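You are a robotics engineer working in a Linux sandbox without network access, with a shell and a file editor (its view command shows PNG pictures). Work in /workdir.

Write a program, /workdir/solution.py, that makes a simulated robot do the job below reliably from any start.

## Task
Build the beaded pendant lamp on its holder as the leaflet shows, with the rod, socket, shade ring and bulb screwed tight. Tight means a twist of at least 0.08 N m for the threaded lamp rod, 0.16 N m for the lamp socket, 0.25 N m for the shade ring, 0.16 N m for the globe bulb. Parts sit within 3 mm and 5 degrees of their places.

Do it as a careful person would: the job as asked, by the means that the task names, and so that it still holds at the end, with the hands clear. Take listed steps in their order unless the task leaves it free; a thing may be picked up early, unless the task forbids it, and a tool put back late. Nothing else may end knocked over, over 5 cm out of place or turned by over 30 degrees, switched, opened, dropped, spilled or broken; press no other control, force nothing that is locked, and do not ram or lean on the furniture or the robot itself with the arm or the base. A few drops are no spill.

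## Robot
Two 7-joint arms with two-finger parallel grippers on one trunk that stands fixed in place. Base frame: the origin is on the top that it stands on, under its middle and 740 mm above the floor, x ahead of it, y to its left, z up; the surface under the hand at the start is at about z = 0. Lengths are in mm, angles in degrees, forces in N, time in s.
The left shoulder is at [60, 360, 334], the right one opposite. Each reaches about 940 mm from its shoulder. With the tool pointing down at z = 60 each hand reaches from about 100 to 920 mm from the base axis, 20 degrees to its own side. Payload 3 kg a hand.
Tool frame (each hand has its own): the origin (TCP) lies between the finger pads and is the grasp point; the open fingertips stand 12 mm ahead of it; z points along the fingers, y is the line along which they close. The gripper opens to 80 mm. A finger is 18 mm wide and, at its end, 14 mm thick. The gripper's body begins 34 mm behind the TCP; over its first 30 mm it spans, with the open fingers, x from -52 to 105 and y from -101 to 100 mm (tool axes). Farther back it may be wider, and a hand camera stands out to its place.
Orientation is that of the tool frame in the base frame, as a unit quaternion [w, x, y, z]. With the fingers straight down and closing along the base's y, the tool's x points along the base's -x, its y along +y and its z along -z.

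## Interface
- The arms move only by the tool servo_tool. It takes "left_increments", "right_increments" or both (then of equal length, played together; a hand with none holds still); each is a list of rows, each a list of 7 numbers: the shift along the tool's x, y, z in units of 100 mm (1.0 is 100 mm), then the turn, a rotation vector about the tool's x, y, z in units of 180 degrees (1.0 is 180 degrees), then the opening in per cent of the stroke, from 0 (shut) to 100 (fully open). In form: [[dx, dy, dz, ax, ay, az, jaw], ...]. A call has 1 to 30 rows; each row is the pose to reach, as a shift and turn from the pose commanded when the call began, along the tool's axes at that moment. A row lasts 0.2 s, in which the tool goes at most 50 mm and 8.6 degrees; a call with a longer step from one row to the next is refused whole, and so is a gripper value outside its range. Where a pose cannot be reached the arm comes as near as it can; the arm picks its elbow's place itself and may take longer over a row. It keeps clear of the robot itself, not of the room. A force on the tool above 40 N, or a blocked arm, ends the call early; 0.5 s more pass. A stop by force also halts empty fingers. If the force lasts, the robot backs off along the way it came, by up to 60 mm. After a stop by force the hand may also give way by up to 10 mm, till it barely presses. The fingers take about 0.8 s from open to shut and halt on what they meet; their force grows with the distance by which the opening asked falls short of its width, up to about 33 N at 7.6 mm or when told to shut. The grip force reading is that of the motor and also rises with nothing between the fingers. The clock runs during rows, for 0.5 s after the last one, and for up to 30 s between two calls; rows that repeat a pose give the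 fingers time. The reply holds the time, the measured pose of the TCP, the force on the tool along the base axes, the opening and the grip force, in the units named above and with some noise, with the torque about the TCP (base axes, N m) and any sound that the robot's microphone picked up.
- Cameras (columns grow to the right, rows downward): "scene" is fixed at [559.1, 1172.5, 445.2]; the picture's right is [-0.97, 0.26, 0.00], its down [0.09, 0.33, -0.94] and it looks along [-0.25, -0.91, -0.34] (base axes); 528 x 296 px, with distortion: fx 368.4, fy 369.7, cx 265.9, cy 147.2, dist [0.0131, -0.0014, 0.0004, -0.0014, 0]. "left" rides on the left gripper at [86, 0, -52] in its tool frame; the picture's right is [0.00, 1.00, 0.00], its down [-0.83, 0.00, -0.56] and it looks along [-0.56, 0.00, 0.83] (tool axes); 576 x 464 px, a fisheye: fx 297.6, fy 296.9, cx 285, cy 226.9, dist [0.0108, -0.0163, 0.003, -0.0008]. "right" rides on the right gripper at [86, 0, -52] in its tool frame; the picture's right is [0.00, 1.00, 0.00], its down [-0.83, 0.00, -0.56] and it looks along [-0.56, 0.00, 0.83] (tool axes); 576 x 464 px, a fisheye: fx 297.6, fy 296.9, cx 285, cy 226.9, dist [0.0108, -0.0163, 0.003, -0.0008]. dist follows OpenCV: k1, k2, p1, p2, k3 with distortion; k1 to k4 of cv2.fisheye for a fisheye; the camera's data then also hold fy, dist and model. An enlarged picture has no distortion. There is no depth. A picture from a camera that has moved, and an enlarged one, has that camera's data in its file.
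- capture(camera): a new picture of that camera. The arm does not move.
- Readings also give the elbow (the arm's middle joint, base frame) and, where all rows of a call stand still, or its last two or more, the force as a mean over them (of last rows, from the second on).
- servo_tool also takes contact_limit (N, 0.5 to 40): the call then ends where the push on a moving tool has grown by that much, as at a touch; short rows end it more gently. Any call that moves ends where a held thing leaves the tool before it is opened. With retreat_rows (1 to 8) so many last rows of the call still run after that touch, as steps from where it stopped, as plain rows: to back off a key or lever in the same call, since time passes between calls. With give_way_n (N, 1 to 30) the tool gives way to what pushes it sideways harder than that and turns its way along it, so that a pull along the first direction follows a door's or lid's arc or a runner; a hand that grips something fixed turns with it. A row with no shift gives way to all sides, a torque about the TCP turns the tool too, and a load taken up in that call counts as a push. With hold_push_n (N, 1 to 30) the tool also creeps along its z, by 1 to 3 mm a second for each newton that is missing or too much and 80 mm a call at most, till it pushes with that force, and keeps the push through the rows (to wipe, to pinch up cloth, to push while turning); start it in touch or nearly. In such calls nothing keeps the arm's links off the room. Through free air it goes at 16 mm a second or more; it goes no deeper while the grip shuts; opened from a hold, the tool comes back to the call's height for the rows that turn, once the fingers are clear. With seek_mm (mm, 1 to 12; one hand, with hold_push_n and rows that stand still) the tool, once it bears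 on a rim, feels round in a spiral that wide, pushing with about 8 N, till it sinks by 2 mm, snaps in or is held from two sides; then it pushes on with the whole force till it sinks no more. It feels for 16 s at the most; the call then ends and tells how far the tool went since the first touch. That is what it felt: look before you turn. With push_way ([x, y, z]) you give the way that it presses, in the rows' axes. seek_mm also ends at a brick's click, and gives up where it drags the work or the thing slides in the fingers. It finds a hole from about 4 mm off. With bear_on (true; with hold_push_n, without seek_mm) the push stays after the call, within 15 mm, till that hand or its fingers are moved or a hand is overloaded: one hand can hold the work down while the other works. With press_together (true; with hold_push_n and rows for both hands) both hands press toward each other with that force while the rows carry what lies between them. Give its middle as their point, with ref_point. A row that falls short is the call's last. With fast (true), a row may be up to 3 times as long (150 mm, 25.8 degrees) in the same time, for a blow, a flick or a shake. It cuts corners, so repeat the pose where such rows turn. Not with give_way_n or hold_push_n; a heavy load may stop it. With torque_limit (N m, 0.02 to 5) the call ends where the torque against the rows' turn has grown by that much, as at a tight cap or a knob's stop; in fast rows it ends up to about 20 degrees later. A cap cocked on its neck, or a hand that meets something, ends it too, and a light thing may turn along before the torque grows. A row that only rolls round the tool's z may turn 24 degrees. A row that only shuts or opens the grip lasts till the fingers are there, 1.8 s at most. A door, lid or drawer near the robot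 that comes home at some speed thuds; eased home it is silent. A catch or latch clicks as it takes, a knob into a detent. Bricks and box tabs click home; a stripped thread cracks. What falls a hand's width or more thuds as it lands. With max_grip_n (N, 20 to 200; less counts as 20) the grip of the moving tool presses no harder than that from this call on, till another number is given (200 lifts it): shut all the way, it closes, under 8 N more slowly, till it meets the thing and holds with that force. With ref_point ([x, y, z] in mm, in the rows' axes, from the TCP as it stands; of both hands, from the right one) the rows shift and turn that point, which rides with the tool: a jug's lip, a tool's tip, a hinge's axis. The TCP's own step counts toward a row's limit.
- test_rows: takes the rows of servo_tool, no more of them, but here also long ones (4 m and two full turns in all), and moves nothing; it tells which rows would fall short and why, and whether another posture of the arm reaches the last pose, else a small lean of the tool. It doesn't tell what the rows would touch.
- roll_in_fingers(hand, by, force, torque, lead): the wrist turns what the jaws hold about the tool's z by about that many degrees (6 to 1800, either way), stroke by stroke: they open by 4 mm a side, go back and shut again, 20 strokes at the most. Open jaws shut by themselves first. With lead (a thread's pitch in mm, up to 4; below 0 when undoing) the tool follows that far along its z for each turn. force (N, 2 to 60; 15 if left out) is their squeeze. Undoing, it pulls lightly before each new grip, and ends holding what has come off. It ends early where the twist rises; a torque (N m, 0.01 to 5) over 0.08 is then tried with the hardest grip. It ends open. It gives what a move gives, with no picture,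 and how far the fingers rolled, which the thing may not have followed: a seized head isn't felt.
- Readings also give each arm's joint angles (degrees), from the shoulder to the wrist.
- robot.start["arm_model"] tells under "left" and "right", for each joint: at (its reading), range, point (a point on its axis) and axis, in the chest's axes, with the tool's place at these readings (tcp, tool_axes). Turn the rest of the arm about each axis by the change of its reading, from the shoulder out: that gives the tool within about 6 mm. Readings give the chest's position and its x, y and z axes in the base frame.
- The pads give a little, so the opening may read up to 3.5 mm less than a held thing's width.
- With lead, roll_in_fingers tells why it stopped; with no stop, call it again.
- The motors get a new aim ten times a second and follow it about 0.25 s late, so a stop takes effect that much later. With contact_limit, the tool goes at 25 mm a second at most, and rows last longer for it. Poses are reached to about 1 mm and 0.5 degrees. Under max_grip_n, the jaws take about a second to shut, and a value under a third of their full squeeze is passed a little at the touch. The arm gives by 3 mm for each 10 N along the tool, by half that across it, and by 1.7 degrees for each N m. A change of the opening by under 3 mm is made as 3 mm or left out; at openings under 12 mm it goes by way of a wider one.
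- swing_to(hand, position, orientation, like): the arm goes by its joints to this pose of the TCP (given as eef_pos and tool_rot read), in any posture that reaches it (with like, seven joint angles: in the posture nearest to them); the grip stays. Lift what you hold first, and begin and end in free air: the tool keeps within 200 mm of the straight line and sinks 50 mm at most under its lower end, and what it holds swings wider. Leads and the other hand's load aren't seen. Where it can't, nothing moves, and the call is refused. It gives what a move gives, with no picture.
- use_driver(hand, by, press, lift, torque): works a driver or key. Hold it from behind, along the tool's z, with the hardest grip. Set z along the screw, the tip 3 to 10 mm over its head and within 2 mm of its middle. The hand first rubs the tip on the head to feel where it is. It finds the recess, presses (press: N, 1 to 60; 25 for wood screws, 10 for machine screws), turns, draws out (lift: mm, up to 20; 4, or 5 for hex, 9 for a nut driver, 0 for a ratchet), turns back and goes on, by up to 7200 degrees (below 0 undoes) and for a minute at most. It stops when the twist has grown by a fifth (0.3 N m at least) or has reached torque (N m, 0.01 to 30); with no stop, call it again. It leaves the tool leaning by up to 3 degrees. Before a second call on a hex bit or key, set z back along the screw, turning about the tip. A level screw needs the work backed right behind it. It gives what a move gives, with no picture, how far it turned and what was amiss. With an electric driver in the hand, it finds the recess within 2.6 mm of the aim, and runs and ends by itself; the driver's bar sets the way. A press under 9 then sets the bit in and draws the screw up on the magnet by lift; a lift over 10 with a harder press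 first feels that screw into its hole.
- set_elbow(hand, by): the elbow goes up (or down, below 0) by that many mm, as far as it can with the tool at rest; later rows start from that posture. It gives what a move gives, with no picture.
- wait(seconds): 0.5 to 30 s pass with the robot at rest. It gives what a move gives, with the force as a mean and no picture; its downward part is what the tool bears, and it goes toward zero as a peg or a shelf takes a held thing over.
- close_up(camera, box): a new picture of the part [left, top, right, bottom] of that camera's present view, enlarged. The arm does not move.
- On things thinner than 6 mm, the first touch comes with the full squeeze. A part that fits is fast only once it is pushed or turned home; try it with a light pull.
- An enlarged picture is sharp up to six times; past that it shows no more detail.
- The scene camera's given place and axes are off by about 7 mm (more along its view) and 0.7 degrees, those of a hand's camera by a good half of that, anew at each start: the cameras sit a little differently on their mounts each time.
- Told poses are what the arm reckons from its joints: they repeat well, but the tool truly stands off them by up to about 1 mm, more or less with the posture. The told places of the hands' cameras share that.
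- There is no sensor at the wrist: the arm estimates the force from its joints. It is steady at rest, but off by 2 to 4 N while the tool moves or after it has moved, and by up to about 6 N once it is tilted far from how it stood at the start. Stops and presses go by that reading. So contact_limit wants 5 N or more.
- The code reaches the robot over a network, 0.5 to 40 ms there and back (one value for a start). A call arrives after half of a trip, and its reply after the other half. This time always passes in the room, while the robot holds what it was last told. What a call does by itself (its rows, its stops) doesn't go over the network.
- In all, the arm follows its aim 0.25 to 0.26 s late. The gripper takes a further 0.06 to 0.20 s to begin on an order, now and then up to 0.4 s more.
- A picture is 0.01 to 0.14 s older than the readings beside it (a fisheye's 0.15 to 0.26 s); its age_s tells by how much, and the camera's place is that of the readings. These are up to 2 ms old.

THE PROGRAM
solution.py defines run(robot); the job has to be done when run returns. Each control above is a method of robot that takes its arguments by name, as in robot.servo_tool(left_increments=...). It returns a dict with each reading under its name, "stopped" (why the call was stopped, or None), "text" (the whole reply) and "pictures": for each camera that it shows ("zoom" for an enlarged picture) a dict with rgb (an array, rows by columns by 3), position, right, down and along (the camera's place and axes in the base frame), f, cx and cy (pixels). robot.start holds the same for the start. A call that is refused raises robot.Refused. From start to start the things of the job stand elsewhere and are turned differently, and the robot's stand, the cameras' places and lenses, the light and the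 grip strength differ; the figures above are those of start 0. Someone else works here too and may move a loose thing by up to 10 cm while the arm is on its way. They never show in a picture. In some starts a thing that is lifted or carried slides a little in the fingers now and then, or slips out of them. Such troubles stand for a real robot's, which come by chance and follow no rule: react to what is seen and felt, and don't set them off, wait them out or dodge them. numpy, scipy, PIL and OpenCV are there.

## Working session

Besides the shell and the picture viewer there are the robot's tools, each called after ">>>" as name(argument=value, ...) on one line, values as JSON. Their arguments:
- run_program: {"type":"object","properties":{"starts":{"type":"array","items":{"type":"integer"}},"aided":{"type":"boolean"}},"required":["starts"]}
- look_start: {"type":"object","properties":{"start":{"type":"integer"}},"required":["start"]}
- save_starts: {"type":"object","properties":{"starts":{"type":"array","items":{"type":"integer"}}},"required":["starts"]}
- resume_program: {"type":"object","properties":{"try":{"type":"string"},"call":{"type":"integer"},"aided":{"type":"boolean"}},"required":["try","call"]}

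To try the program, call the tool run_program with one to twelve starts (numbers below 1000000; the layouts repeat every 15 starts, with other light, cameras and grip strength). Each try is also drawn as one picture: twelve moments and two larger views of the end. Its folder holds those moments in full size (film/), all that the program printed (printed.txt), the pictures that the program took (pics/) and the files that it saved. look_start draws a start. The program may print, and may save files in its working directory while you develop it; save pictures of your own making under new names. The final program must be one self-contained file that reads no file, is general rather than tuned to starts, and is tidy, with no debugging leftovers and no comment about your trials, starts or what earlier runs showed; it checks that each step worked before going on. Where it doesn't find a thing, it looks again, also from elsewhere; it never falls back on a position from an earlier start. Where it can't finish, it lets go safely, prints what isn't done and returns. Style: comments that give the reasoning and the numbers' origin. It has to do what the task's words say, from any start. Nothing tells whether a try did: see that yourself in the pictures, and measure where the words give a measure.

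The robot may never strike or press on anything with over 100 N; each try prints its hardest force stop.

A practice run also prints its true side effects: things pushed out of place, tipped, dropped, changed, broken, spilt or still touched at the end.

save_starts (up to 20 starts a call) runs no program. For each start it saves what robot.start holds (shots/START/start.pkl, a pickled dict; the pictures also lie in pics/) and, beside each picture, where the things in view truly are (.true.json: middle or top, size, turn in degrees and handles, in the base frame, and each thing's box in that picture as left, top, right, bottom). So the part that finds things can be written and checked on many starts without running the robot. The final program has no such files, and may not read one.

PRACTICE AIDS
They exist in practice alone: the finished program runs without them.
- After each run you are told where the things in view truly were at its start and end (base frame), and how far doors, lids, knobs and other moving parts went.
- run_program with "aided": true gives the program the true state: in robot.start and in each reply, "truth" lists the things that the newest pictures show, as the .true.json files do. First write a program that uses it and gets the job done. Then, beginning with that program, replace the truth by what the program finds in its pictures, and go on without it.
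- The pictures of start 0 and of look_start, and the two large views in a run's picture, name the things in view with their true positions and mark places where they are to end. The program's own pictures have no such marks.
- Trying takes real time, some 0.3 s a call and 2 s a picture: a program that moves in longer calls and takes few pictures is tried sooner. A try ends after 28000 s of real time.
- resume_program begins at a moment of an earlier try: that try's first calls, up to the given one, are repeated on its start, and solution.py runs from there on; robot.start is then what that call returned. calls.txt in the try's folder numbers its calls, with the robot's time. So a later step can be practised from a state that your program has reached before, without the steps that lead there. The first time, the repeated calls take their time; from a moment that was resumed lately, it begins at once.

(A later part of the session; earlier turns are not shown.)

>>> run_program(starts=[28,13], aided=true)

```text
start 28: the program ran to its end; ended at 1059 s after 655 calls; force stops 0; side effects: none; picture: runs/030_start28/film.png
truly, at the start (base frame, mm): pendant canopy middle [461.0, 463.0, 20.0], turned -77.0 degrees; brass collar middle [369.0, 45.0, 6.0], turned -95.0 degrees; large ribbed bead middle [317.0, 320.0, 21.0], turned -80.0 degrees; brass collar middle [280.0, 111.0, 6.0], turned -58.0 degrees; medium ribbed bead middle [179.0, 451.0, 18.0], turned -86.0 degrees; brass collar middle [365.0, 99.0, 6.0], turned -90.0 degrees; small ribbed bead middle [400.0, 319.0, 14.0], turned -92.0 degrees; socket cup middle [168.0, -124.0, 7.0], turned -85.0 degrees; drum shade middle [485.0, -155.0, 20.0], turned -79.0 degrees; threaded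 lamp rod middle [400.0, -314.0, 111.0], turned -90.0 degrees; lamp socket middle [347.0, -213.0, 24.0], turned -62.0 degrees; shade ring middle [230.0, -287.0, 7.0], turned -78.0 degrees; globe bulb middle [400.0, -372.0, 44.0], turned -90.0 degrees; leaflet middle [564.0, 159.0, 133.0], turned -93.0 degrees
truly, at the end (base frame, mm): pendant canopy middle [270.0, 15.0, 38.0], turned -167.0 degrees; large ribbed bead middle [270.0, 14.0, 91.0], turned -81.0 degrees; medium ribbed bead middle [269.0, 15.0, 142.0], turned -179.0 degrees; drum shade middle [270.0, 15.0, 239.0], turned -43.0 degrees; lamp socket middle [270.0, 15.0, 228.0], turned -62.0 degrees; shade ring middle [270.0, 15.0, 229.0], turned -40.0 degrees; globe bulb middle [270.0, 15.0, 268.0], turned 151.0 degrees
The lamp is built.
clock 1059 calls 654 real 1174 cpu 77

start 13: the program ran to its end; ended at 1151 s after 693 calls; force stops 0; side effects: none; picture: runs/030_start13/film.png
truly, at the start (base frame, mm): pendant canopy middle [461.0, 463.0, 20.0], turned -77.0 degrees; brass collar middle [369.0, 45.0, 6.0], turned -95.0 degrees; large ribbed bead middle [317.0, 320.0, 21.0], turned -80.0 degrees; brass collar middle [280.0, 111.0, 6.0], turned -58.0 degrees; medium ribbed bead middle [179.0, 451.0, 18.0], turned -86.0 degrees; brass collar middle [365.0, 99.0, 6.0], turned -90.0 degrees; small ribbed bead middle [400.0, 319.0, 14.0], turned -92.0 degrees; socket cup middle [168.0, -124.0, 7.0], turned -85.0 degrees; drum shade middle [485.0, -155.0, 20.0], turned -79.0 degrees; threaded lamp rod middle [400.0, -314.0, 111.0], turned -90.0 degrees; lamp socket middle [347.0, -213.0, 24.0], turned -62.0 degrees; shade ring middle [230.0, -287.0, 7.0], turned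 -78.0 degrees; globe bulb middle [400.0, -372.0, 44.0], turned -90.0 degrees; leaflet middle [564.0, 159.0, 133.0], turned -93.0 degrees
truly, at the end (base frame, mm): pendant canopy middle [270.0, 15.0, 38.0], turned -166.0 degrees; drum shade middle [270.0, 15.0, 239.0], turned 8.0 degrees; lamp socket middle [270.0, 15.0, 228.0], turned -66.0 degrees; shade ring middle [270.0, 15.0, 229.0], turned -71.0 degrees; globe bulb middle [270.0, 15.0, 268.0], turned 150.0 degrees; leaflet middle [564.0, 159.0, 133.0], turned -93.0 degrees
large bead: it slipped out of the fingers
shade ring: it is not screwed down (the twist at the wrist rose to the torque asked for)
The lamp is built.
clock 1151 calls 693 real 1256 cpu 95
```

```bash
cd /workdir; ls runs | tail -5; wc -l src/*.py; awk '/PLAN/{f=1} f' runs/030_start28/log.txt | cut -c1-200 | head -150
```

```text
028_start0
028_start13
029_start28
030_start13
030_start28
   77 src/10_geometry.py
  263 src/20_arm.py
  187 src/30_hand.py
  147 src/35_parts.py
  203 src/40_view.py
   43 src/45_holder.py
   81 src/46_fixtures.py
  232 src/50_scene.py
  358 src/60_job.py
 1591 total
[101 76s] PLAN rod [ 399.1 -312.7   14. ] left (0, True)
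[107 88s]  come_to left (20, array([ 398.6, -313.1,  195. ]), array([ 62.,  46.,   1.,  70.,  -1.,  64., -19.])) 
[109 89s]    sight close_in rod pic 109 0.64 [ 399.7 -312.9   13.7] d [ 0.6 -0.2 -0.3] tilt 0.3 ('threaded lamp rod', [400.0, -314.0, 111.0], 0)
[122 103s]  come_to left (19, array([269.7,  15.8, 211.3]), array([ 61., -14.,  -3., 154.,  -1.,  40., -10.])) 
[127 106s]    sight see_lamp bush pic 127 0.85 [270.2  16.3   0.4] d [0.6 0.1 0.4] tilt 0.0 ('brass collar', [280.0, 111.0, 6.0], 0)
[130 108s]    sight see_hold rod pic 130 0.67 [270.9  16.4  58.5] d [ 0.8 -0.1 -1.3] tilt 1.1 ('threaded lamp rod', [270.0, 16.0, 157.0], 0)
[133 110s]    sight see_hold nut pic 133 0.88 [271.5  16.4  58.2] d [0.6 0.  0.8] tilt 1.2 ('threaded lamp rod', [270.0, 16.0, 157.0], 0)
[133 110s]   hold [  0.3   0.5 183.5] [-0.02, 0.001, -1.0] w 9.7
[136 113s]   let go at [270.9  15.5  29.6]
[140 117s]    sight see_seated rod pic 140 0.64 [270.   15.5  26.4] d [-0.2 -0.7 -1.6] tilt 0.1 ('threaded lamp rod', [270.0, 15.0, 125.0], 0)
[144 120s]  come_to left (16, array([270.2,  16.3, 209. ]), array([ 60., -13.,  -2., 154.,  -1.,  39., -11.])) 
[146 121s]    sight close_in rod pic 146 0.58 [269.7  15.1  27.7] d [-0.6 -1.1 -0.3] tilt 0.3 ('threaded lamp rod', [270.0, 15.0, 125.0], 0)
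[149 190s]    roll_in_fingers left [269.8, 14.6, 204.9] w 17.6 F [-1.0, 0.4, 1.5]   1120.0 7
[150 250s]    roll_in_fingers left [270.1, 15.5, 202.8] w 17.6 F [1.9, -0.5, 0.4]   900.0 6
[151 273s]    roll_in_fingers left [269.7, 15.2, 202.3] w 16.5 F [1.9, -0.2, 0.2] the twist at the wrist rose to the torque asked for  112.0 3
[155 275s]    sight see_seated rod pic 155 0.65 [269.8  17.   22.3] d [-0.4  0.8  0.3] tilt 0.3 ('threaded lamp rod', [270.0, 15.0, 119.0], 0)
[155 275s] PLAN canopy [461.5 464.7   0.5] left (0, True)
[161 284s]  come_to left (20, array([461.5, 464.6,  42. ]), array([   6.,   19.,  -15.,  151.,   24.,   12., -123.])) 
[163 285s]    sight close_in canopy pic 163 0.76 [460.7 464.2   0.7] d [-0.8 -0.4  0.2] tilt 0.0 ('pendant canopy', [461.0, 463.0, 20.0], 0)
[172 297s]  come_to left (27, array([269.7,  16.2, 190. ]), array([  40.,  -11.,   20.,  155.,    7.,   36., -126.])) 
[177 300s]    sight see_lamp tip pic 177 0.82 [270.6  16.2  21.6] d [ 1.  -0.  -0.4] tilt 0.0 ('threaded lamp rod', [270.0, 15.0, 119.0], 0)
[182 304s]    sight see_hold canopy pic 182 0.67 [268.9  17.7 241.4] d [-0.8  0.5  0.3] tilt 0.7 ('pendant canopy', [269.0, 17.0, 260.0], 0)
[182 304s]   hold [-1.  -0.7 40.6] [0.004, 0.003, -1.0] w 26.8
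[186 312s]   let go at [270.5  16.1 149.6]
[187 313s]    servo_tool left [271.6, 15.6, 190.1] w 36.7 F [0.7, 0.6, 1.0]  ['heard: thud']  
[191 316s]    sight see_seated canopy pic 191 0.58 [270.4  16.5  18.8] d [-0.2  0.3  0.8] tilt 0.2 ('pendant canopy', [270.0, 15.0, 38.0], 0)
[191 316s] PLAN collar [279.6 113.7  -0. ] left (0, True)
[196 333s]  come_to left (58, array([279.6, 113.7,  13.5]), array([ 47.,  18.,  -1., 164.,  -8.,  -3., -40.])) 
[199 334s]    sight close_in collar pic 199 0.89 [280.2 111.6   0.4] d [ 0.6 -2.1  0.4] tilt 0.0 ('brass collar', [280.0, 111.0, 6.0], 0)
[210 349s]  come_to left (25, array([269.6,  16.2, 190. ]), array([ 47., -11.,  12., 155.,   4.,  36., -14.])) 
[215 351s]    sight see_lamp tip pic 215 0.88 [270.5  16.5  21.3] d [ 0.9  0.3 -0.7] tilt 0.0 ('threaded lamp rod', [270.0, 15.0, 119.0], 0)
[221 355s]    sight see_hold collar pic 221 0.80 [271.   16.7 241. ] d [0.7 0.3 0.5] tilt 0.1 ('brass collar', [270.0, 16.0, 246.0], 0)
[221 355s]   hold [-0.   0.8 12.2] [0.001, -0.004, -1.0] w 22.9
[225 362s]   let go at [270.2  16.7 176.9]
[226 363s]    servo_tool left [269.5, 16.4, 189.2] w 33.0 F [0.1, -0.3, 0.1]  ['heard: thud']  
[230 366s]    sight see_seated collar pic 230 0.56 [270.2  16.4  58. ] d [-0.3 -0.2  0. ] tilt 0.1 ('brass collar', [270.0, 15.0, 64.0], 0)
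[230 366s] PLAN large bead [317.7 321.3  -0.2] right (0, True)
[237 376s]  come_to right (26, array([317.7, 321.3,  21.8]), array([  63.,   57.,    9.,   78.,  -10.,   46., -107.])) 
[240 377s]    sight close_in large bead pic 240 0.79 [316.5 320.9  -0.1] d [-1.2 -0.4  0.1] tilt 0.0 ('large ribbed bead', [317.0, 320.0, 21.0], 0)
[249 388s]  come_to right (26, array([269.6,  16.2, 190. ]), array([  61.,   -6.,    0.,  150.,   -0.,   36., -119.])) 
[254 390s]    sight see_lamp tip pic 254 0.74 [270.   15.6  21.8] d [ 0.4 -0.6 -0.2] tilt 0.0 ('threaded lamp rod', [270.0, 15.0, 119.0], 0)
[258 393s]    sight see_hold large bead pic 258 0.77 [269.9  16.8 242. ] d [0.3 1.1 1.2] tilt 0.4 ('large ribbed bead', [270.0, 16.0, 262.0], 0)
[258 393s]   hold [ 0.6 -1.2 20.6] [0.006, 0.002, -1.0] w 49.5
[260 399s]   let go at [269.8  15.3 169.2]
[261 400s]    servo_tool right [269.2, 14.1, 189.8] w 59.4 F [-0.9, 2.3, -0.3]  ['heard: thud']  
[265 403s]    sight see_seated large bead pic 265 0.51 [269.1  15.3  71.1] d [-0.9 -0.3  1.1] tilt 0.0 ('large ribbed bead', [269.0, 14.0, 91.0], 0)
[265 403s] PLAN collar [370.7  45.7  -0. ] right (20, True)
[270 421s]  come_to right (61, array([370.7,  45.7,  15.8]), array([ 49.,  33.,   1., 123.,  26.,  39.,  32.])) 
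[273 422s]    sight close_in collar pic 273 0.95 [368.1  45.7   0.2] d [-2.6  0.   0.2] tilt 0.0 ('brass collar', [369.0, 45.0, 6.0], 0)
[282 432s]  come_to right (20, array([269.4,  16.2, 190. ]), array([ 51.,   0.,   5., 139.,  17.,  56.,  34.])) 
[287 434s]    sight see_lamp tip pic 287 0.69 [268.8  15.6  21.9] d [-0.8 -0.6 -0.1] tilt 0.0 ('threaded lamp rod', [270.0, 15.0, 119.0], 0)
[293 438s]    sight see_hold collar pic 293 0.75 [269.7  17.5 241.1] d [-0.5  1.   0.4] tilt 0.5 ('brass collar', [271.0, 17.0, 247.0], 1)
[293 438s]   hold [-5.2  1.2 14.3] [0.34, -0.005, -0.941] w 23.1
[297 445s]   let go at [268.9  15.5 174.7]
[302 449s]    sight see_seated collar pic 302 0.63 [269.2  15.8 112.5] d [0.4 0.2 0.5] tilt 0.1 ('brass collar', [270.0, 15.0, 118.0], 0)
[302 449s] PLAN medium bead [178.9 452.1  -0.2] left (-15, True)
[310 470s]  come_to left (62, array([178.9, 452.1,  18.3]), array([ -46.,   25.,  -17.,  162., -133.,  -13.,  -37.])) 
[313 472s]    sight close_in medium bead pic 313 0.75 [179.  451.1   0.6] d [ 0.1 -1.   0.7] tilt 0.0 ('medium ribbed bead', [179.0, 451.0, 18.0], 0)
[321 483s] refused swing_to it found no way there; nothing moved
[328 491s]  come_to left (34, array([269.4,  16.3, 190. ]), array([  92.,   -6.,  -37.,  146.,    7.,   52., -149.])) 
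[333 494s]    sight see_lamp tip pic 333 0.11 [266.9  23.1  22. ] d [-2.7  6.9  0. ] tilt 0.0 ('threaded lamp rod', [270.0, 15.0, 119.0], 0)
[339 498s]    sight see_hold medium bead pic 339 0.80 [268.8  16.4 241.3] d [-0.3  0.6  1. ] tilt 0.2 ('medium ribbed bead', [268.0, 16.0, 258.0], 1)
[339 498s]   hold [ 4.2 -0.5 16.1] [-0.266, -0.003, -0.964] w 40.7
[342 504s]   let go at [269.8  15.5 173.4]
[347 508s]    sight see_seated medium bead pic 347 0.40 [269.5  16.1 124.7] d [-0.1 -0.1  0.7] tilt 0.1 ('medium ribbed bead', [269.0, 15.0, 142.0], 0)
[347 508s] PLAN collar [366.6  99.8  -0.1] left (0, True)
[352 515s]  come_to left (40, array([366.6,  99.8,  13.4]), array([ 39.,  22.,   1., 152.,  -4.,   5., -86.])) 
[355 516s]    sight close_in collar pic 355 0.90 [365.3  99.5   0.4] d [-1.3 -0.3  0.5] tilt 0.0 ('brass collar', [365.0, 99.0, 6.0], 0)
[368 531s]  come_to left (25, array([268.9,  16.2, 190. ]), array([  52.,  -11.,    7.,  155.,    2.,   36., -123.])) 
[373 533s]    sight see_lamp tip pic 373 0.83 [270.8  16.1  21.9] d [ 1.2 -0.1 -0.1] tilt 0.0 ('threaded lamp rod', [270.0, 15.0, 119.0], 0)
[378 537s]    sight see_hold collar pic 378 0.80 [269.6  16.5 241.8] d [0.2 0.7 0.7] tilt 0.1 ('brass collar', [269.0, 16.0, 247.0], 0)
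[378 537s]   hold [ 1.  -0.8 12.4] [0.0, 0.006, -1.0] w 22.7
[380 542s]   let go at [271.2  15.6 178.2]
[385 546s]    sight see_seated collar pic 385 0.58 [270.8  15.9 159.7] d [ 0.1 -0.1  0.7] tilt 0.0 ('brass collar', [271.0, 15.0, 165.0], 0)
[385 546s] PLAN small bead [401.2 320.3  -0.1] left (0, True)
[389 553s]  come_to left (30, array([401.2, 320.3,  14.9]), array([  9.,  19.,   0., 162.,   9.,  -1., -11.])) 
[392 554s]    sight close_in small bead pic 392 0.91 [400.7 319.9   0.4] d [-0.6 -0.4  0.5] tilt 0.0 ('small ribbed bead', [400.0, 319.0, 14.0], 0)
[403 567s]  come_to left (26, array([269.6,  16.1, 190. ]), array([ 51., -11.,   8., 155.,   2.,  35.,  -3.])) 
[408 569s]    sight see_lamp tip pic 408 0.91 [270.4  16.3  21.8] d [ 0.8  0.1 -0.2] tilt 0.0 ('threaded lamp rod', [270.0, 15.0, 119.0], 0)
[412 572s]    sight see_hold small bead pic 412 0.75 [269.8  17.2 241.4] d [0.5 1.5 0.5] tilt 0.2 ('small ribbed bead', [269.0, 16.0, 255.0], 0)
[412 572s]   hold [ 1.5  1.  14.4] [-0.005, 0.005, -1.0] w 31.9
[414 577s]   let go at [270.4  16.2 175.6]
[419 581s]    sight see_seated small bead pic 419 0.50 [270.4  15.6 171.8] d [-0.  -0.7  0.8] tilt 0.1 ('small ribbed bead', [270.0, 14.0, 185.0], 0)
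[419 581s] PLAN socket cup [ 167.5 -122.    -0.2] left (0, True)
[424 587s]  come_to left (20, array([ 167.5, -122. ,   13.3]), array([ 91.,  30., -11., 135.,  19.,  16., -21.])) 
[427 588s]    sight close_in socket cup pic 427 0.73 [ 168.8 -122.9    0.3] d [ 1.4 -0.9  0.5] tilt 0.0 ('socket cup', [168.0, -124.0, 7.0], 0)
[438 600s]  come_to left (18, array([269.6,  16.1, 213. ]), array([ 72., -14., -14., 154.,  -6.,  40.,  -7.])) 
[443 602s]    sight see_lamp tip pic 443 0.85 [270.2  16.4  21.6] d [ 0.6  0.2 -0.4] tilt 0.0 ('threaded lamp rod', [270.0, 15.0, 119.0], 0)
[447 605s]    sight see_hold socket cup pic 447 0.67 [270.6  16.  241.3] d [ 0.7 -0.2  0.6] tilt 0.4 ('socket cup', [270.0, 15.0, 248.0], 0)
[447 605s]   hold [ 0.   0.6 11.9] [0.0, 0.002, -1.0] w 46.2
[449 608s]   let go at [270.1  16.4 200.1]
[454 612s]    sight see_seated socket cup pic 454 0.70 [270.3  16.4 199. ] d [ 0.1 -0.1 -0. ] tilt 0.2 ('socket cup', [270.0, 16.0, 206.0], 0)
[454 612s] PLAN socket [ 346.7 -211.4   -0.2] left (0, True)
[459 620s]  come_to left (18, array([ 346.7, -211.4,   39.8]), array([ 69.,  41.,  -6., 105.,   6.,  34.,  32.])) 
[462 622s]    sight close_in socket pic 462 0.84 [ 347.6 -211.4    0.6] d [0.9 0.  0.7] tilt 0.1 ('lamp socket', [347.0, -213.0, 24.0], 0)
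[473 634s]  come_to left (16, array([269.6,  16.2, 249.5]), array([ 65., -18.,  -7., 152.,  -3.,  47.,  31.])) 
[478 636s]    sight see_lamp tip pic 478 0.86 [270.6  16.2  22.1] d [ 1.  -0.   0.1] tilt 0.0 ('threaded lamp rod', [270.0, 15.0, 119.0], 0)
[482 639s]    sight see_hold socket pic 482 0.76 [270.1  17.5 241.1] d [0.4 0.9 0.5] tilt 0.1 ('lamp socket', [270.0, 16.0, 264.0], 0)
[482 639s]   hold [ 0.1  1.  39.5] [-0.003, 0.003, -1.0] w 37.2
[484 641s]   let go at [270.4  16.3 209. ]
[489 645s]    sight see_seated socket pic 489 0.83 [270.1  16.3 208.4] d [-0.5  0.1  0.4] tilt 0.3 ('lamp socket', [270.0, 15.0, 232.0], 0)
[493 649s]  come_to left (15, array([270.6,  16.2, 248. ]), array([ 65., -18.,  -6., 152.,  -3.,  46.,  11.])) 
[496 650s]    sight close_in socket pic 496 0.85 [270.3  16.  208.2] d [-0.3 -0.1  0.2] tilt 0.0 ('lamp socket', [270.0, 15.0, 232.0], 0)
[499 724s]    roll_in_fingers left [270.2, 15.6, 244.7] w 55.0 F [2.0, -1.0, 1.3]   1140.0 7
[500 762s]    roll_in_fingers left [270.0, 15.0, 243.9] w 55.2 F [0.8, -1.7, -1.0] the twist at the wrist rose to the torque asked for  293.0 4
[505 765s]    sight see_seated socket pic 505 0.78 [270.1  15.8 205. ] d [-0.5 -0.4  1. ] tilt 0.2 ('lamp socket', [270.0, 15.0, 228.0], 0)
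[505 765s] PLAN shade [ 484.8 -153.9    0.2] right (0, True)
[510 771s]  come_to right (19, array([ 542.8, -190.3,   31.2]), array([ 19.,  28.,   0., 133.,  -0.,  19., -38.])) 
[513 772s]    sight close_in shade pic 513 0.76 [ 483.8 -154.7    0.3] d [-1.  -0.8  0.1] tilt 0.1 ('drum shade', [485.0, -155.0, 20.0], 0)
[525 788s]  come_to right (15, array([338.1,  16.7, 251.2]), array([ 52.,  -7.,   2., 140.,   0.,  48., -36.])) 
[530 791s]    sight see_lamp socket pic 530 0.80 [269.5  15.2 203.6] d [-0.1 -1.  -0.4] tilt 0.0 ('lamp socket', [270.0, 15.0, 228.0], 0)
[533 794s]    sight see_hold shade pic 533 0.63 [269.9  14.4 276.7] d [ 0.3 -1.4  0.1] tilt 0.6 ('drum shade', [270.0, 14.0, 296.0], 1)
[533 794s]   hold [ 2.  68.2 30.8] [0.003, 0.008, -1.0] w 2.2
[535 798s]   let go at [269.7  14.8 219.8]
[540 803s]    sight see_seated shade pic 540 0.62 [269.5  15.2 219.7] d [-0.1 -0.   0.7] tilt 0.4 ('drum shade', [270.0, 15.0, 239.0], 0)
[540 803s] PLAN shade ring [ 229.  -285.2    0.1] left (0, True)
[549 816s]  come_to left (23, array([ 229. , -285.2,   13.6]), array([ 68.,  48.,   7.,  97.,  -9.,  36., -39.])) 
[552 817s]    sight close_in shade ring pic 552 0.78 [ 229.9 -285.7    1. ] d [ 0.9 -0.5  0.9] tilt 0.0 ('shade ring', [230.0, -287.0, 7.0], 0)
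[564 830s]  come_to left (24, array([269.6,  16.2, 241.8]), array([ 66., -18.,  -7., 152.,  -3.,  45., -19.])) 
[569 833s]    sight see_lamp socket pic 569 0.84 [270.3  16.3 204.3] d [0.7 0.1 0.3] tilt 0.0 ('lamp socket', [270.0, 15.0, 228.0], 0)
[575 837s]    sight see_hold shade ring pic 575 0.71 [269.4  16.1 283.8] d [0.4 0.5 0.3] tilt 0.3 ('shade ring', [269.0, 15.0, 289.0], 0)
[575 837s]   hold [ 0.3  0.5 12.2] [0.001, 0.006, -1.0] w 49.9
[579 843s]   let go at [270.2  16.4 229.4]
[584 847s]    sight see_seated shade ring pic 584 0.58 [270.4  16.3 229.5] d [0.  0.  1.5] tilt 0.0 ('shade ring', [270.0, 15.0, 235.0], 0)
[590 851s]  come_to left (19, array([270.3,  16.3, 241.5]), array([ 64., -17.,  -6., 152.,  -2.,  45., -20.])) 
[593 852s]    sight close_in shade ring pic 593 0.57 [270.3  16.1 228.8] d [ 0.  -0.2  0.8] tilt 0.0 ('shade ring', [270.0, 15.0, 235.0], 0)
[597 932s]    roll_in_fingers left [270.3, 14.7, 236.0] w 64.0 F [1.6, -1.0, 0.5] the twist at the wrist rose to the torque asked for  1062.0 8
[602 934s]    sight see_seated shade ring pic 602 0.48 [270.4  15.7 223.4] d [ 0.  -0.6  1.4] tilt 0.0 ('shade ring', [270.0, 15.0, 229.0], 0)
[602 934s] PLAN bulb [ 399.  -370.7    6.4] right (0, True)
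[609 945s]  come_to right (43, array([ 399. , -370.7,   59.4]), array([ 33.,   9., -27., 164.,  28.,   9., -11.])) 
[612 946s]    sight close_in bulb pic 612 0.67 [ 398.4 -371.2    6.5] d [-0.6 -0.5  0.1] tilt 0.0 ('globe bulb', [400.0, -372.0, 44.0], 0)
[621 959s]  come_to right (17, array([269.8,  16.5, 293.4]), array([ 97., -21., -35., 143., -15.,  55.,  22.])) 
[626 962s]    sight see_lamp socket pic 626 0.78 [269.1  15.5 203.5] d [-0.5 -0.7 -0.5] tilt 0.0 ('lamp socket', [270.0, 15.0, 228.0], 0)
[630 964s]    sight see_hold bulb pic 630 0.78 [271.3  19.  283.3] d [ 1.2  3.1 -0.2] tilt 2.2 ('globe bulb', [271.0, 18.0, 321.0], 1)
[630 964s]   hold [-2.6  0.6 53.1] [0.037, 0.002, -0.999] w 45.5
[632 968s]   let go at [269.1  16.2 240.8]
[637 971s]    sight see_seated bulb pic 637 0.67 [268.6  14.9 239.8] d [-0.5 -0.6  0.8] tilt 0.8 ('globe bulb', [270.0, 15.0, 277.0], 0)
[641 975s]  come_to right (18, array([269.1,  15.5, 292. ]), array([ 94., -21., -32., 144., -13.,  55.,   1.])) 
[644 976s]    sight close_in bulb pic 644 0.65 [269.3  15.3 239.8] d [ 0.1 -0.1  0.8] tilt 0.0 ('globe bulb', [270.0, 15.0, 277.0], 0)
[647 1055s]    roll_in_fingers right [270.0, 14.7, 282.2] w 69.3 F [-1.7, 1.8, -2.8] the twist at the wrist rose to the torque asked for  892.0 8
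[652 1057s]    sight see_seated bulb pic 652 0.79 [269.   16.5 230.7] d [-0.1  1.1  0.7] tilt 1.6 ('globe bulb', [270.0, 15.0, 268.0], 0)
[654 1059s] PRINT The lamp is built.
```

```bash
cd /workdir; cat src/60_job.py
```

```text
# ---------------------------------------------------------------- the job

# How the tool may lean against a part's axis, about its closing line. Small leans help near an
# arm's foot; large ones take a part that lies on its side, and stand it up over the lamp.
LEANS = (0, -15, 20, 40, -30, -45, 65, -65, 90)


def tips_reach(axes):
    """How far under the TCP the fingertips (12 mm ahead, 18 mm wide) end, and 1.5 mm to spare."""
    return 12 * np.abs(axes[..., 2, 2]) + 9 * np.abs(axes[..., 2, 0]) + 1.5


def in_tool(pose, place, axes):
    return Pose((pose.foot - place) @ axes, pose.axis @ axes)


def in_base(hold, place, axes):
    return Pose(place + axes @ hold.foot, axes @ hold.axis)


class Builder:
    """Puts the lamp together, part by part."""

    def __init__(self, robot):
        self.rng, readings = np.random.default_rng(0), dict(robot.start)
        self.hands = left, right = [Hand(robot, readings, side, self.rng) for side in ("left", "right")]
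        left.other, right.other = right, left
        self.scene = Scene(self.hands, self.rng)
        self.hand = left            # the hand at work
        self.part = self.hold = None    # what it holds, and that part's pose in tool axes
        self.last_seen = None       # where the part at issue was last
        self.done = 0               # steps finished
        self.tried = Counter()      # the ways of taking the part at issue so far

    def build(self):
        self.scene.survey()
        self.scene.search(self.scene.holder, 400, fallen=False)
        for step in STEPS:
            for attempt in range(10):
                try:
                    if self.advance(step, attempt):
                        break
                except Trouble as trouble:
                    print(f"{step.part.name}: {trouble}")
                    self.back_off()
            else:
                return
            self.done += 1
            self.tried.clear()

    def advance(self, step, attempt):
        """Carry a step on from where it stands; whether it is finished."""
        if len(self.scene.built) == self.done and not self.part:
            thing = self.find(step)
            if thing:
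                hand, lean, direct = self.plan(thing, step)
                self.tried[hand, lean] += 1
                self.pick(hand, thing, lean)
                if not direct:
                    self.set_down(hand.other)
                    return False
        elif self.part and attempt % 3 == 0:       # a hold that has failed again and again is given up
            self.set_down(self.hand)
            return False
        if self.part:
            self.put_on(step)
        if step.lead:
            self.tighten(step)
        return True

    def find(self, step):
        """The part for this step, or None if it turns out to be on the lamp."""
        scene = self.scene
        if step.part in scene.missing():
            near = scene.holder if self.last_seen is None else at_height(self.last_seen, 0)
            scene.search(near, 400 if self.last_seen is None else 120, fallen=True)
        things = [thing for thing in scene.loose if thing.part is step.part]
        if not things:
            raise Trouble("it is nowhere to be seen")
        return max(things, key=lambda thing: (round(abs(thing.pose.axis[2]), 1), -apart(thing.middle, scene.holder)))

    # ---- planning

    def ways_to_take(self, hand, thing, lean, sweep=0.0):
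        part, (foot, axis) = thing.part, thing.pose
        heading = np.degrees(np.arctan2(axis[1], axis[0]))
        axes = turn_onto(UP, axis) @ pointing_down(YAWS + heading, lean)
        axes = axes[(np.abs(axes[:, 2, 1]) < 0.16) & (axes[:, 2, 2] < -0.4)]       # jaws level, from above
        places = foot + axis * part.grip - axes[:, :, 1] * part.wall
        support = foot[2] - part.resting(foot, axis, 0).foot[2]
        places[:, 2] = np.maximum(places[:, 2], support + tips_reach(axes))
        on_lamp = thing in self.scene.built
        solids = self.scene.round_about(but=thing) + ([] if on_lamp else self.scene.lamp())
        for rise in (60, 35):
            ways = hand.approaches(places, axes, rise, solids, self.scene.lamp() if on_lamp else [thing],
                                   part.width + 16, sweep=sweep)
            if ways or not len(axes):
                break
        return ways

    def ways_to_put(self, hand, part, hold, foot, rise, solids, work):
        """Ways to lower a held part upright till its foot is at that place."""
        axes = turn(UP, YAWS) @ turn_onto(DOWN @ hold.axis, UP) @ DOWN
        return hand.approaches(foot - axes @ hold.foot, axes, rise, solids, work, part.width + 10, part.balls(hold))

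    def heights(self, step, hold):
        """The lamp's top, and how low the held part's foot is taken: to just over its seat or the
        start of its thread, or till the rod, passing between the fingers, is 8 mm short of the palm."""
        top = max([thing.pose.foot[2] + thing.part.height for thing in self.scene.built], default=BUSH.height)
        return top, max(step.seat + step.thread + 1.5, top - 26 + hold.foot @ hold.axis)

    def ways_to_lamp(self, hand, step, hold):
        top, low = self.heights(step, hold)
        return self.ways_to_put(hand, step.part, hold, self.scene.holder + low * UP, top + 25 - low,
                                self.scene.round_about(), self.scene.lamp())

    def plan(self, thing, step):
        """Which hand takes the thing, with what lean, and whether it also gets it to the lamp.
        A way that has been tried for this step counts as worse, so that another gets its turn."""
        options = []
        for lean in LEANS:
            for hand in self.hands:
                for take in self.ways_to_take(hand, thing, lean)[:1]:
                    put = self.ways_to_lamp(hand, step, in_tool(thing.pose, take.place, take.axes))
                    cost = take.cost + abs(lean) / 3 + apart(take.place, hand.base) / 60 + 12 * self.tried[hand, lean]
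                    options += [(cost + put[0].cost, hand, lean, True)] if put else []
                    options.append((cost + 90, hand, lean, False))
            if options and min(option[0] for option in options) < 75:
                break
        if not options:
            raise Trouble("neither hand reaches it")
        return min(options, key=lambda option: option[0])[1:]

    # ---- taking and setting down

    def close_in(self, hand, thing, ways):
        """Go over a thing, look at it again and bring the open fingers round it. Gives its pose as
        seen, or None (with the hand still above) if it isn't within 12 mm of where it was."""
        self.hand, part = hand, thing.part
        hand.move(opening=part.width + 16)
        way = hand.come_to(ways, self.scene.solids())
        if not way:
            raise Trouble(f"the {hand.side} arm finds no way to it")
        spread = (8, 0.5, 1.5) if part is ROD else resting_spread(thing.pose)
        score, pose = sight(hand.look_at(part, thing.pose, 12), part, thing.pose, 12, spread)
        if score < SURE - 0.1:
            return None
        turned = turn_onto(thing.pose.axis, pose.axis) if angle_between(thing.pose.axis, pose.axis) > 1.5 else np.eye(3)
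        was, now = (p.foot + p.axis * part.grip for p in (thing.pose, pose))
        place, axes = at_height(now + turned @ (way.place - was), way.place[2]), turned @ way.axes
        hand.settle(at_height(place, way.start[2]), axes)
        if hand.move(place, step=5, contact_limit=10) and hand.place[2] > place[2] + 2.5:
            raise Trouble("the fingers met something on their way down")
        return pose

    def pick(self, hand, thing, lean):
        part, self.last_seen = thing.part, thing.middle
        pose = self.close_in(hand, thing, self.ways_to_take(hand, thing, lean))
        self.scene.loose.remove(thing)
        if not pose:
            raise Trouble("it is no longer where it was")
        hand.move(opening=0, dwell=2)
        if abs(hand.width - part.width) > min(4, 0.7 * part.width):
            raise Trouble(f"the jaws shut to {hand.width} mm, which is not its width")
        hold = in_tool(pose, hand.place, hand.axes)
        hold.foot[1] += part.wall - (hold.foot + hold.axis * part.grip)[1]      # the jaws have centred it
        self.part, self.hold, hand.load = part, hold, part.balls(hold)
        self.lift(60)

    def lift(self, by):
        """Straight up by that much, or as far as the arm gets."""
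        hand = self.hand
        for rise in (by, by * 0.6, by * 0.3):
            if hand.reaches(hand.aim + rise * UP):
                hand.move(hand.aim + rise * UP, step=15)
                return

    def holds(self):
        return self.part is not None and self.hand.width > self.part.width - min(5, 0.7 * self.part.width)

    def let_go(self):
        self.hand.move(opening=self.part.width + 10, dwell=3)
        self.part, self.hand.load = None, NO_BALLS

    def back_off(self):
        """After trouble: note a part as lost if it is, and get the hand out of the way."""
        hand = self.hand
        if not self.holds():
            if self.part:
                self.last_seen = hand.place
            self.part, hand.load = None, NO_BALLS
            hand.move(opening=max(hand.width + 10, hand.opening), dwell=3)
        try:
            self.lift(60)
        except Trouble:
            self.back_off()

    def set_down(self, taker):
        """Stand the held part on a free spot where the taker gets at it, or in its hole."""
        hand, part, scene, options = self.hand, self.part, self.scene, []
        for spot in [scene.holes[part].foot] if part in scene.holes else scene.free_spots(part):
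            thing = Thing(part, Pose(spot, UP))
            put = self.ways_to_put(hand, part, self.hold, spot + 0.5 * UP, 50, scene.lamp() + scene.round_about(), [])
            take = put and self.ways_to_take(taker, thing, 0)
            if put:
                options.append((put[0].cost + (take[0].cost if take else 200), put, thing))
                if options[-1][0] < 50:
                    break
        _, put, thing = min(options, key=lambda option: option[0], default=(0, [], None))
        way = hand.come_to(put, scene.solids())
        if not way:
            raise Trouble("there is no place to set it down")
        self.see_hold()
        hand.move(*self.tool_for(thing.pose.foot + 12 * UP, way.axes))
        hand.move(hand.aim - 12 * UP, step=3, contact_limit=6)
        self.let_go()
        scene.loose.append(thing)
        self.lift(60)

    def see_hold(self):
        """Measure how the part lies in the fingers, where it may have slid or swung."""
        hand, part = self.hand, self.part
        pose = in_base(self.hold, hand.place, hand.axes)
        view = hand.look_at(part, pose, 8)
        if not self.holds():
            raise Trouble("it has left the fingers")
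        spread = (3, 3, 2)
        score, found = sight(view, part, pose, 6, spread)
        if score < 0.6:
            for swing in turn(hand.axes[:, 1], np.array([-24, -16, -10, -6, -3, 3, 6, 10, 16, 24])):
                swung = Pose(hand.place + swing @ (pose.foot - hand.place), swing @ pose.axis)
                other = sight(view, part, swung, 8, spread)
                if other[0] > score + 0.03:
                    score, found = other
        if score < 0.35:
            raise Trouble("it isn't clear how it lies in the fingers")
        if part is ROD:     # its far end needs a close-up of its own
            top, spread = found.foot + found.axis * part.grip, (3, 1, 0.3)
            found = Pose(found.foot + found.axis * (part.grip - (hand.place - found.foot) @ found.axis) * 0.5, found.axis)
            view = hand.look_at(Nut.SHAFT, found, 5)
            nut = max((Nut(yaw) for yaw in range(0, 60, 4)), key=lambda nut: shifted(view, nut, found, 5, spread)[0])
            score, end = sight(view, nut, found, 5, spread)
            if score > SURE:
                found = Pose(end.foot, unit(top - end.foot))
        self.hold = in_tool(found, hand.place, hand.axes)
        hand.load = part.balls(self.hold)

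    def tool_for(self, foot, axes):
        """The tool's pose, near those axes, that has the held part upright with its foot there.
        A tilt under 1.5 degrees of a short part is within what the camera can tell."""
        axis = axes @ self.hold.axis
        if self.part is ROD or angle_between(axis, UP) > 1.5:
            axes = turn_onto(axis, UP) @ axes
        return foot - axes @ self.hold.foot, axes

    # ---- on the lamp

    def see_lamp(self):
        """Where the lamp's axis is by this arm's reckoning. The hand steps aside till its camera is
        right over the lamp, so that an error in height does not count."""
        hand, built = self.hand, self.scene.built
        shape, seat = (BUSH, 0) if not built else (TIP, STEPS[0].seat) if len(built) < 10 else (SOCKET, STEPS[9].seat)
        pose = Pose(self.scene.holder + seat * UP, UP)
        aside = at_height(pose.foot - hand.aim - hand.aim_axes @ LENS, 0)
        aside *= max(1, (self.part.radius + 25) / np.linalg.norm(aside))
        space = hand.space(self.scene.solids())
        for share in (1, 0.7, 0.4):
            place = hand.aim + share * aside
            posture, ok = hand.linkage.solve(hand.joints, place, hand.aim_axes)
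            if ok[0] and space.gap(posture)[0] > 3 and hand.reaches(place):
                hand.move(place)
                break
        score, found = sight(hand.look_at(shape, pose, 6) if shape is not TIP else
                             hand.enlarge(hand.look(), pose.foot + ROD.height * UP, 20), shape, pose, 4, (3, 0.5, 0.1))
        return at_height(found.foot if score > SURE - 0.1 else pose.foot, 0)

    def put_on(self, step):
        """Bring the held part over the lamp, lower it on and let it go."""
        hand, part, scene = self.hand, step.part, self.scene
        way = hand.come_to(self.ways_to_lamp(hand, step, self.hold), scene.solids())
        if not way:
            raise Trouble(f"the {hand.side} arm finds no way to the lamp")
        axis = self.see_lamp()
        hand.settle(way.start, way.axes)
        self.see_hold()
        top, low = self.heights(step, self.hold)
        hand.settle(*self.tool_for(axis + (top + 8) * UP, way.axes))
        hand.move(hand.aim - (top + 8 - low) * UP, step=2.5, contact_limit=7)

        def short():
            return in_base(self.hold, hand.place, hand.axes).foot[2] > low + 2.5

        if short() and part is not ROD:     # the rod would only swing in the fingers
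            hand.move(hold_push_n=8, seek_mm=5, push_way=(-UP @ hand.axes).tolist())
        if short() or not self.holds():
            raise Trouble("it does not go on")
        self.let_go()
        self.last_seen = scene.holder
        hand.move(at_height(hand.aim, max(top, hand.aim[2] + 15) + 45), step=15)
        thing = Thing(part, Pose(axis + (step.seat + step.thread) * UP, UP))
        if self.see_seated(thing) is None:
            raise Trouble("it is not on its seat")
        scene.built.append(thing)

    def see_seated(self, thing):
        """The height of a part's foot on the lamp, or None if it isn't seen there."""
        view = self.hand.look_at(thing.part, thing.pose, 8)
        score, pose = sight(view, thing.part, thing.pose, 5, (0.7, 3, 0.5))
        return pose.foot[2] if score > 0.35 else None

    def tighten(self, step):
        """Take the newest part along its axis and screw it down till the twist has risen."""
        scene = self.scene
        thing = scene.built[-1]
        for sweep in (85, 50, 30):
            choice = [(hand, self.ways_to_take(hand, thing, 0, sweep)) for hand in self.hands]
            choice = [(hand, ways) for hand, ways in choice if ways]
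            if choice:
                break
        else:
            raise Trouble("neither hand has room to turn it")
        hand, ways = min(choice, key=lambda pair: pair[1][0].cost - 10 * (pair[0] is self.hand))
        if not self.close_in(hand, thing, ways):
            raise Trouble("it is not on its seat")
        for _ in range(12):
            stopped = hand.order("roll_in_fingers", hand=hand.side, by=1800, force=20, torque=step.torque, lead=step.lead)
            if stopped:
                break
        hand.take_stock()
        hand.opening = hand.width
        self.lift(60)
        seated = Thing(step.part, Pose(at_height(thing.pose.foot, step.seat), UP))
        height = self.see_seated(seated)
        if "twist" not in stopped or height is None or height > step.seat + 0.6 * step.thread:
            raise Trouble(f"it is not screwed down ({stopped})")
        scene.built[-1] = seated

    def finish(self):
        """Let go of what is still held, and take the hands clear."""
        try:
            if self.holds():
                self.set_down(self.hand)
            self.lift(80)
        except Trouble as trouble:
            print(trouble)


def run(robot):
    builder = Builder(robot)
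    try:
        builder.build()
    except Trouble as trouble:
        print(trouble)
    builder.finish()
    left = [step.part.name for step in STEPS[builder.done:]]
    print("Not done: " + ", ".join(left) if left else "The lamp is built.")
```

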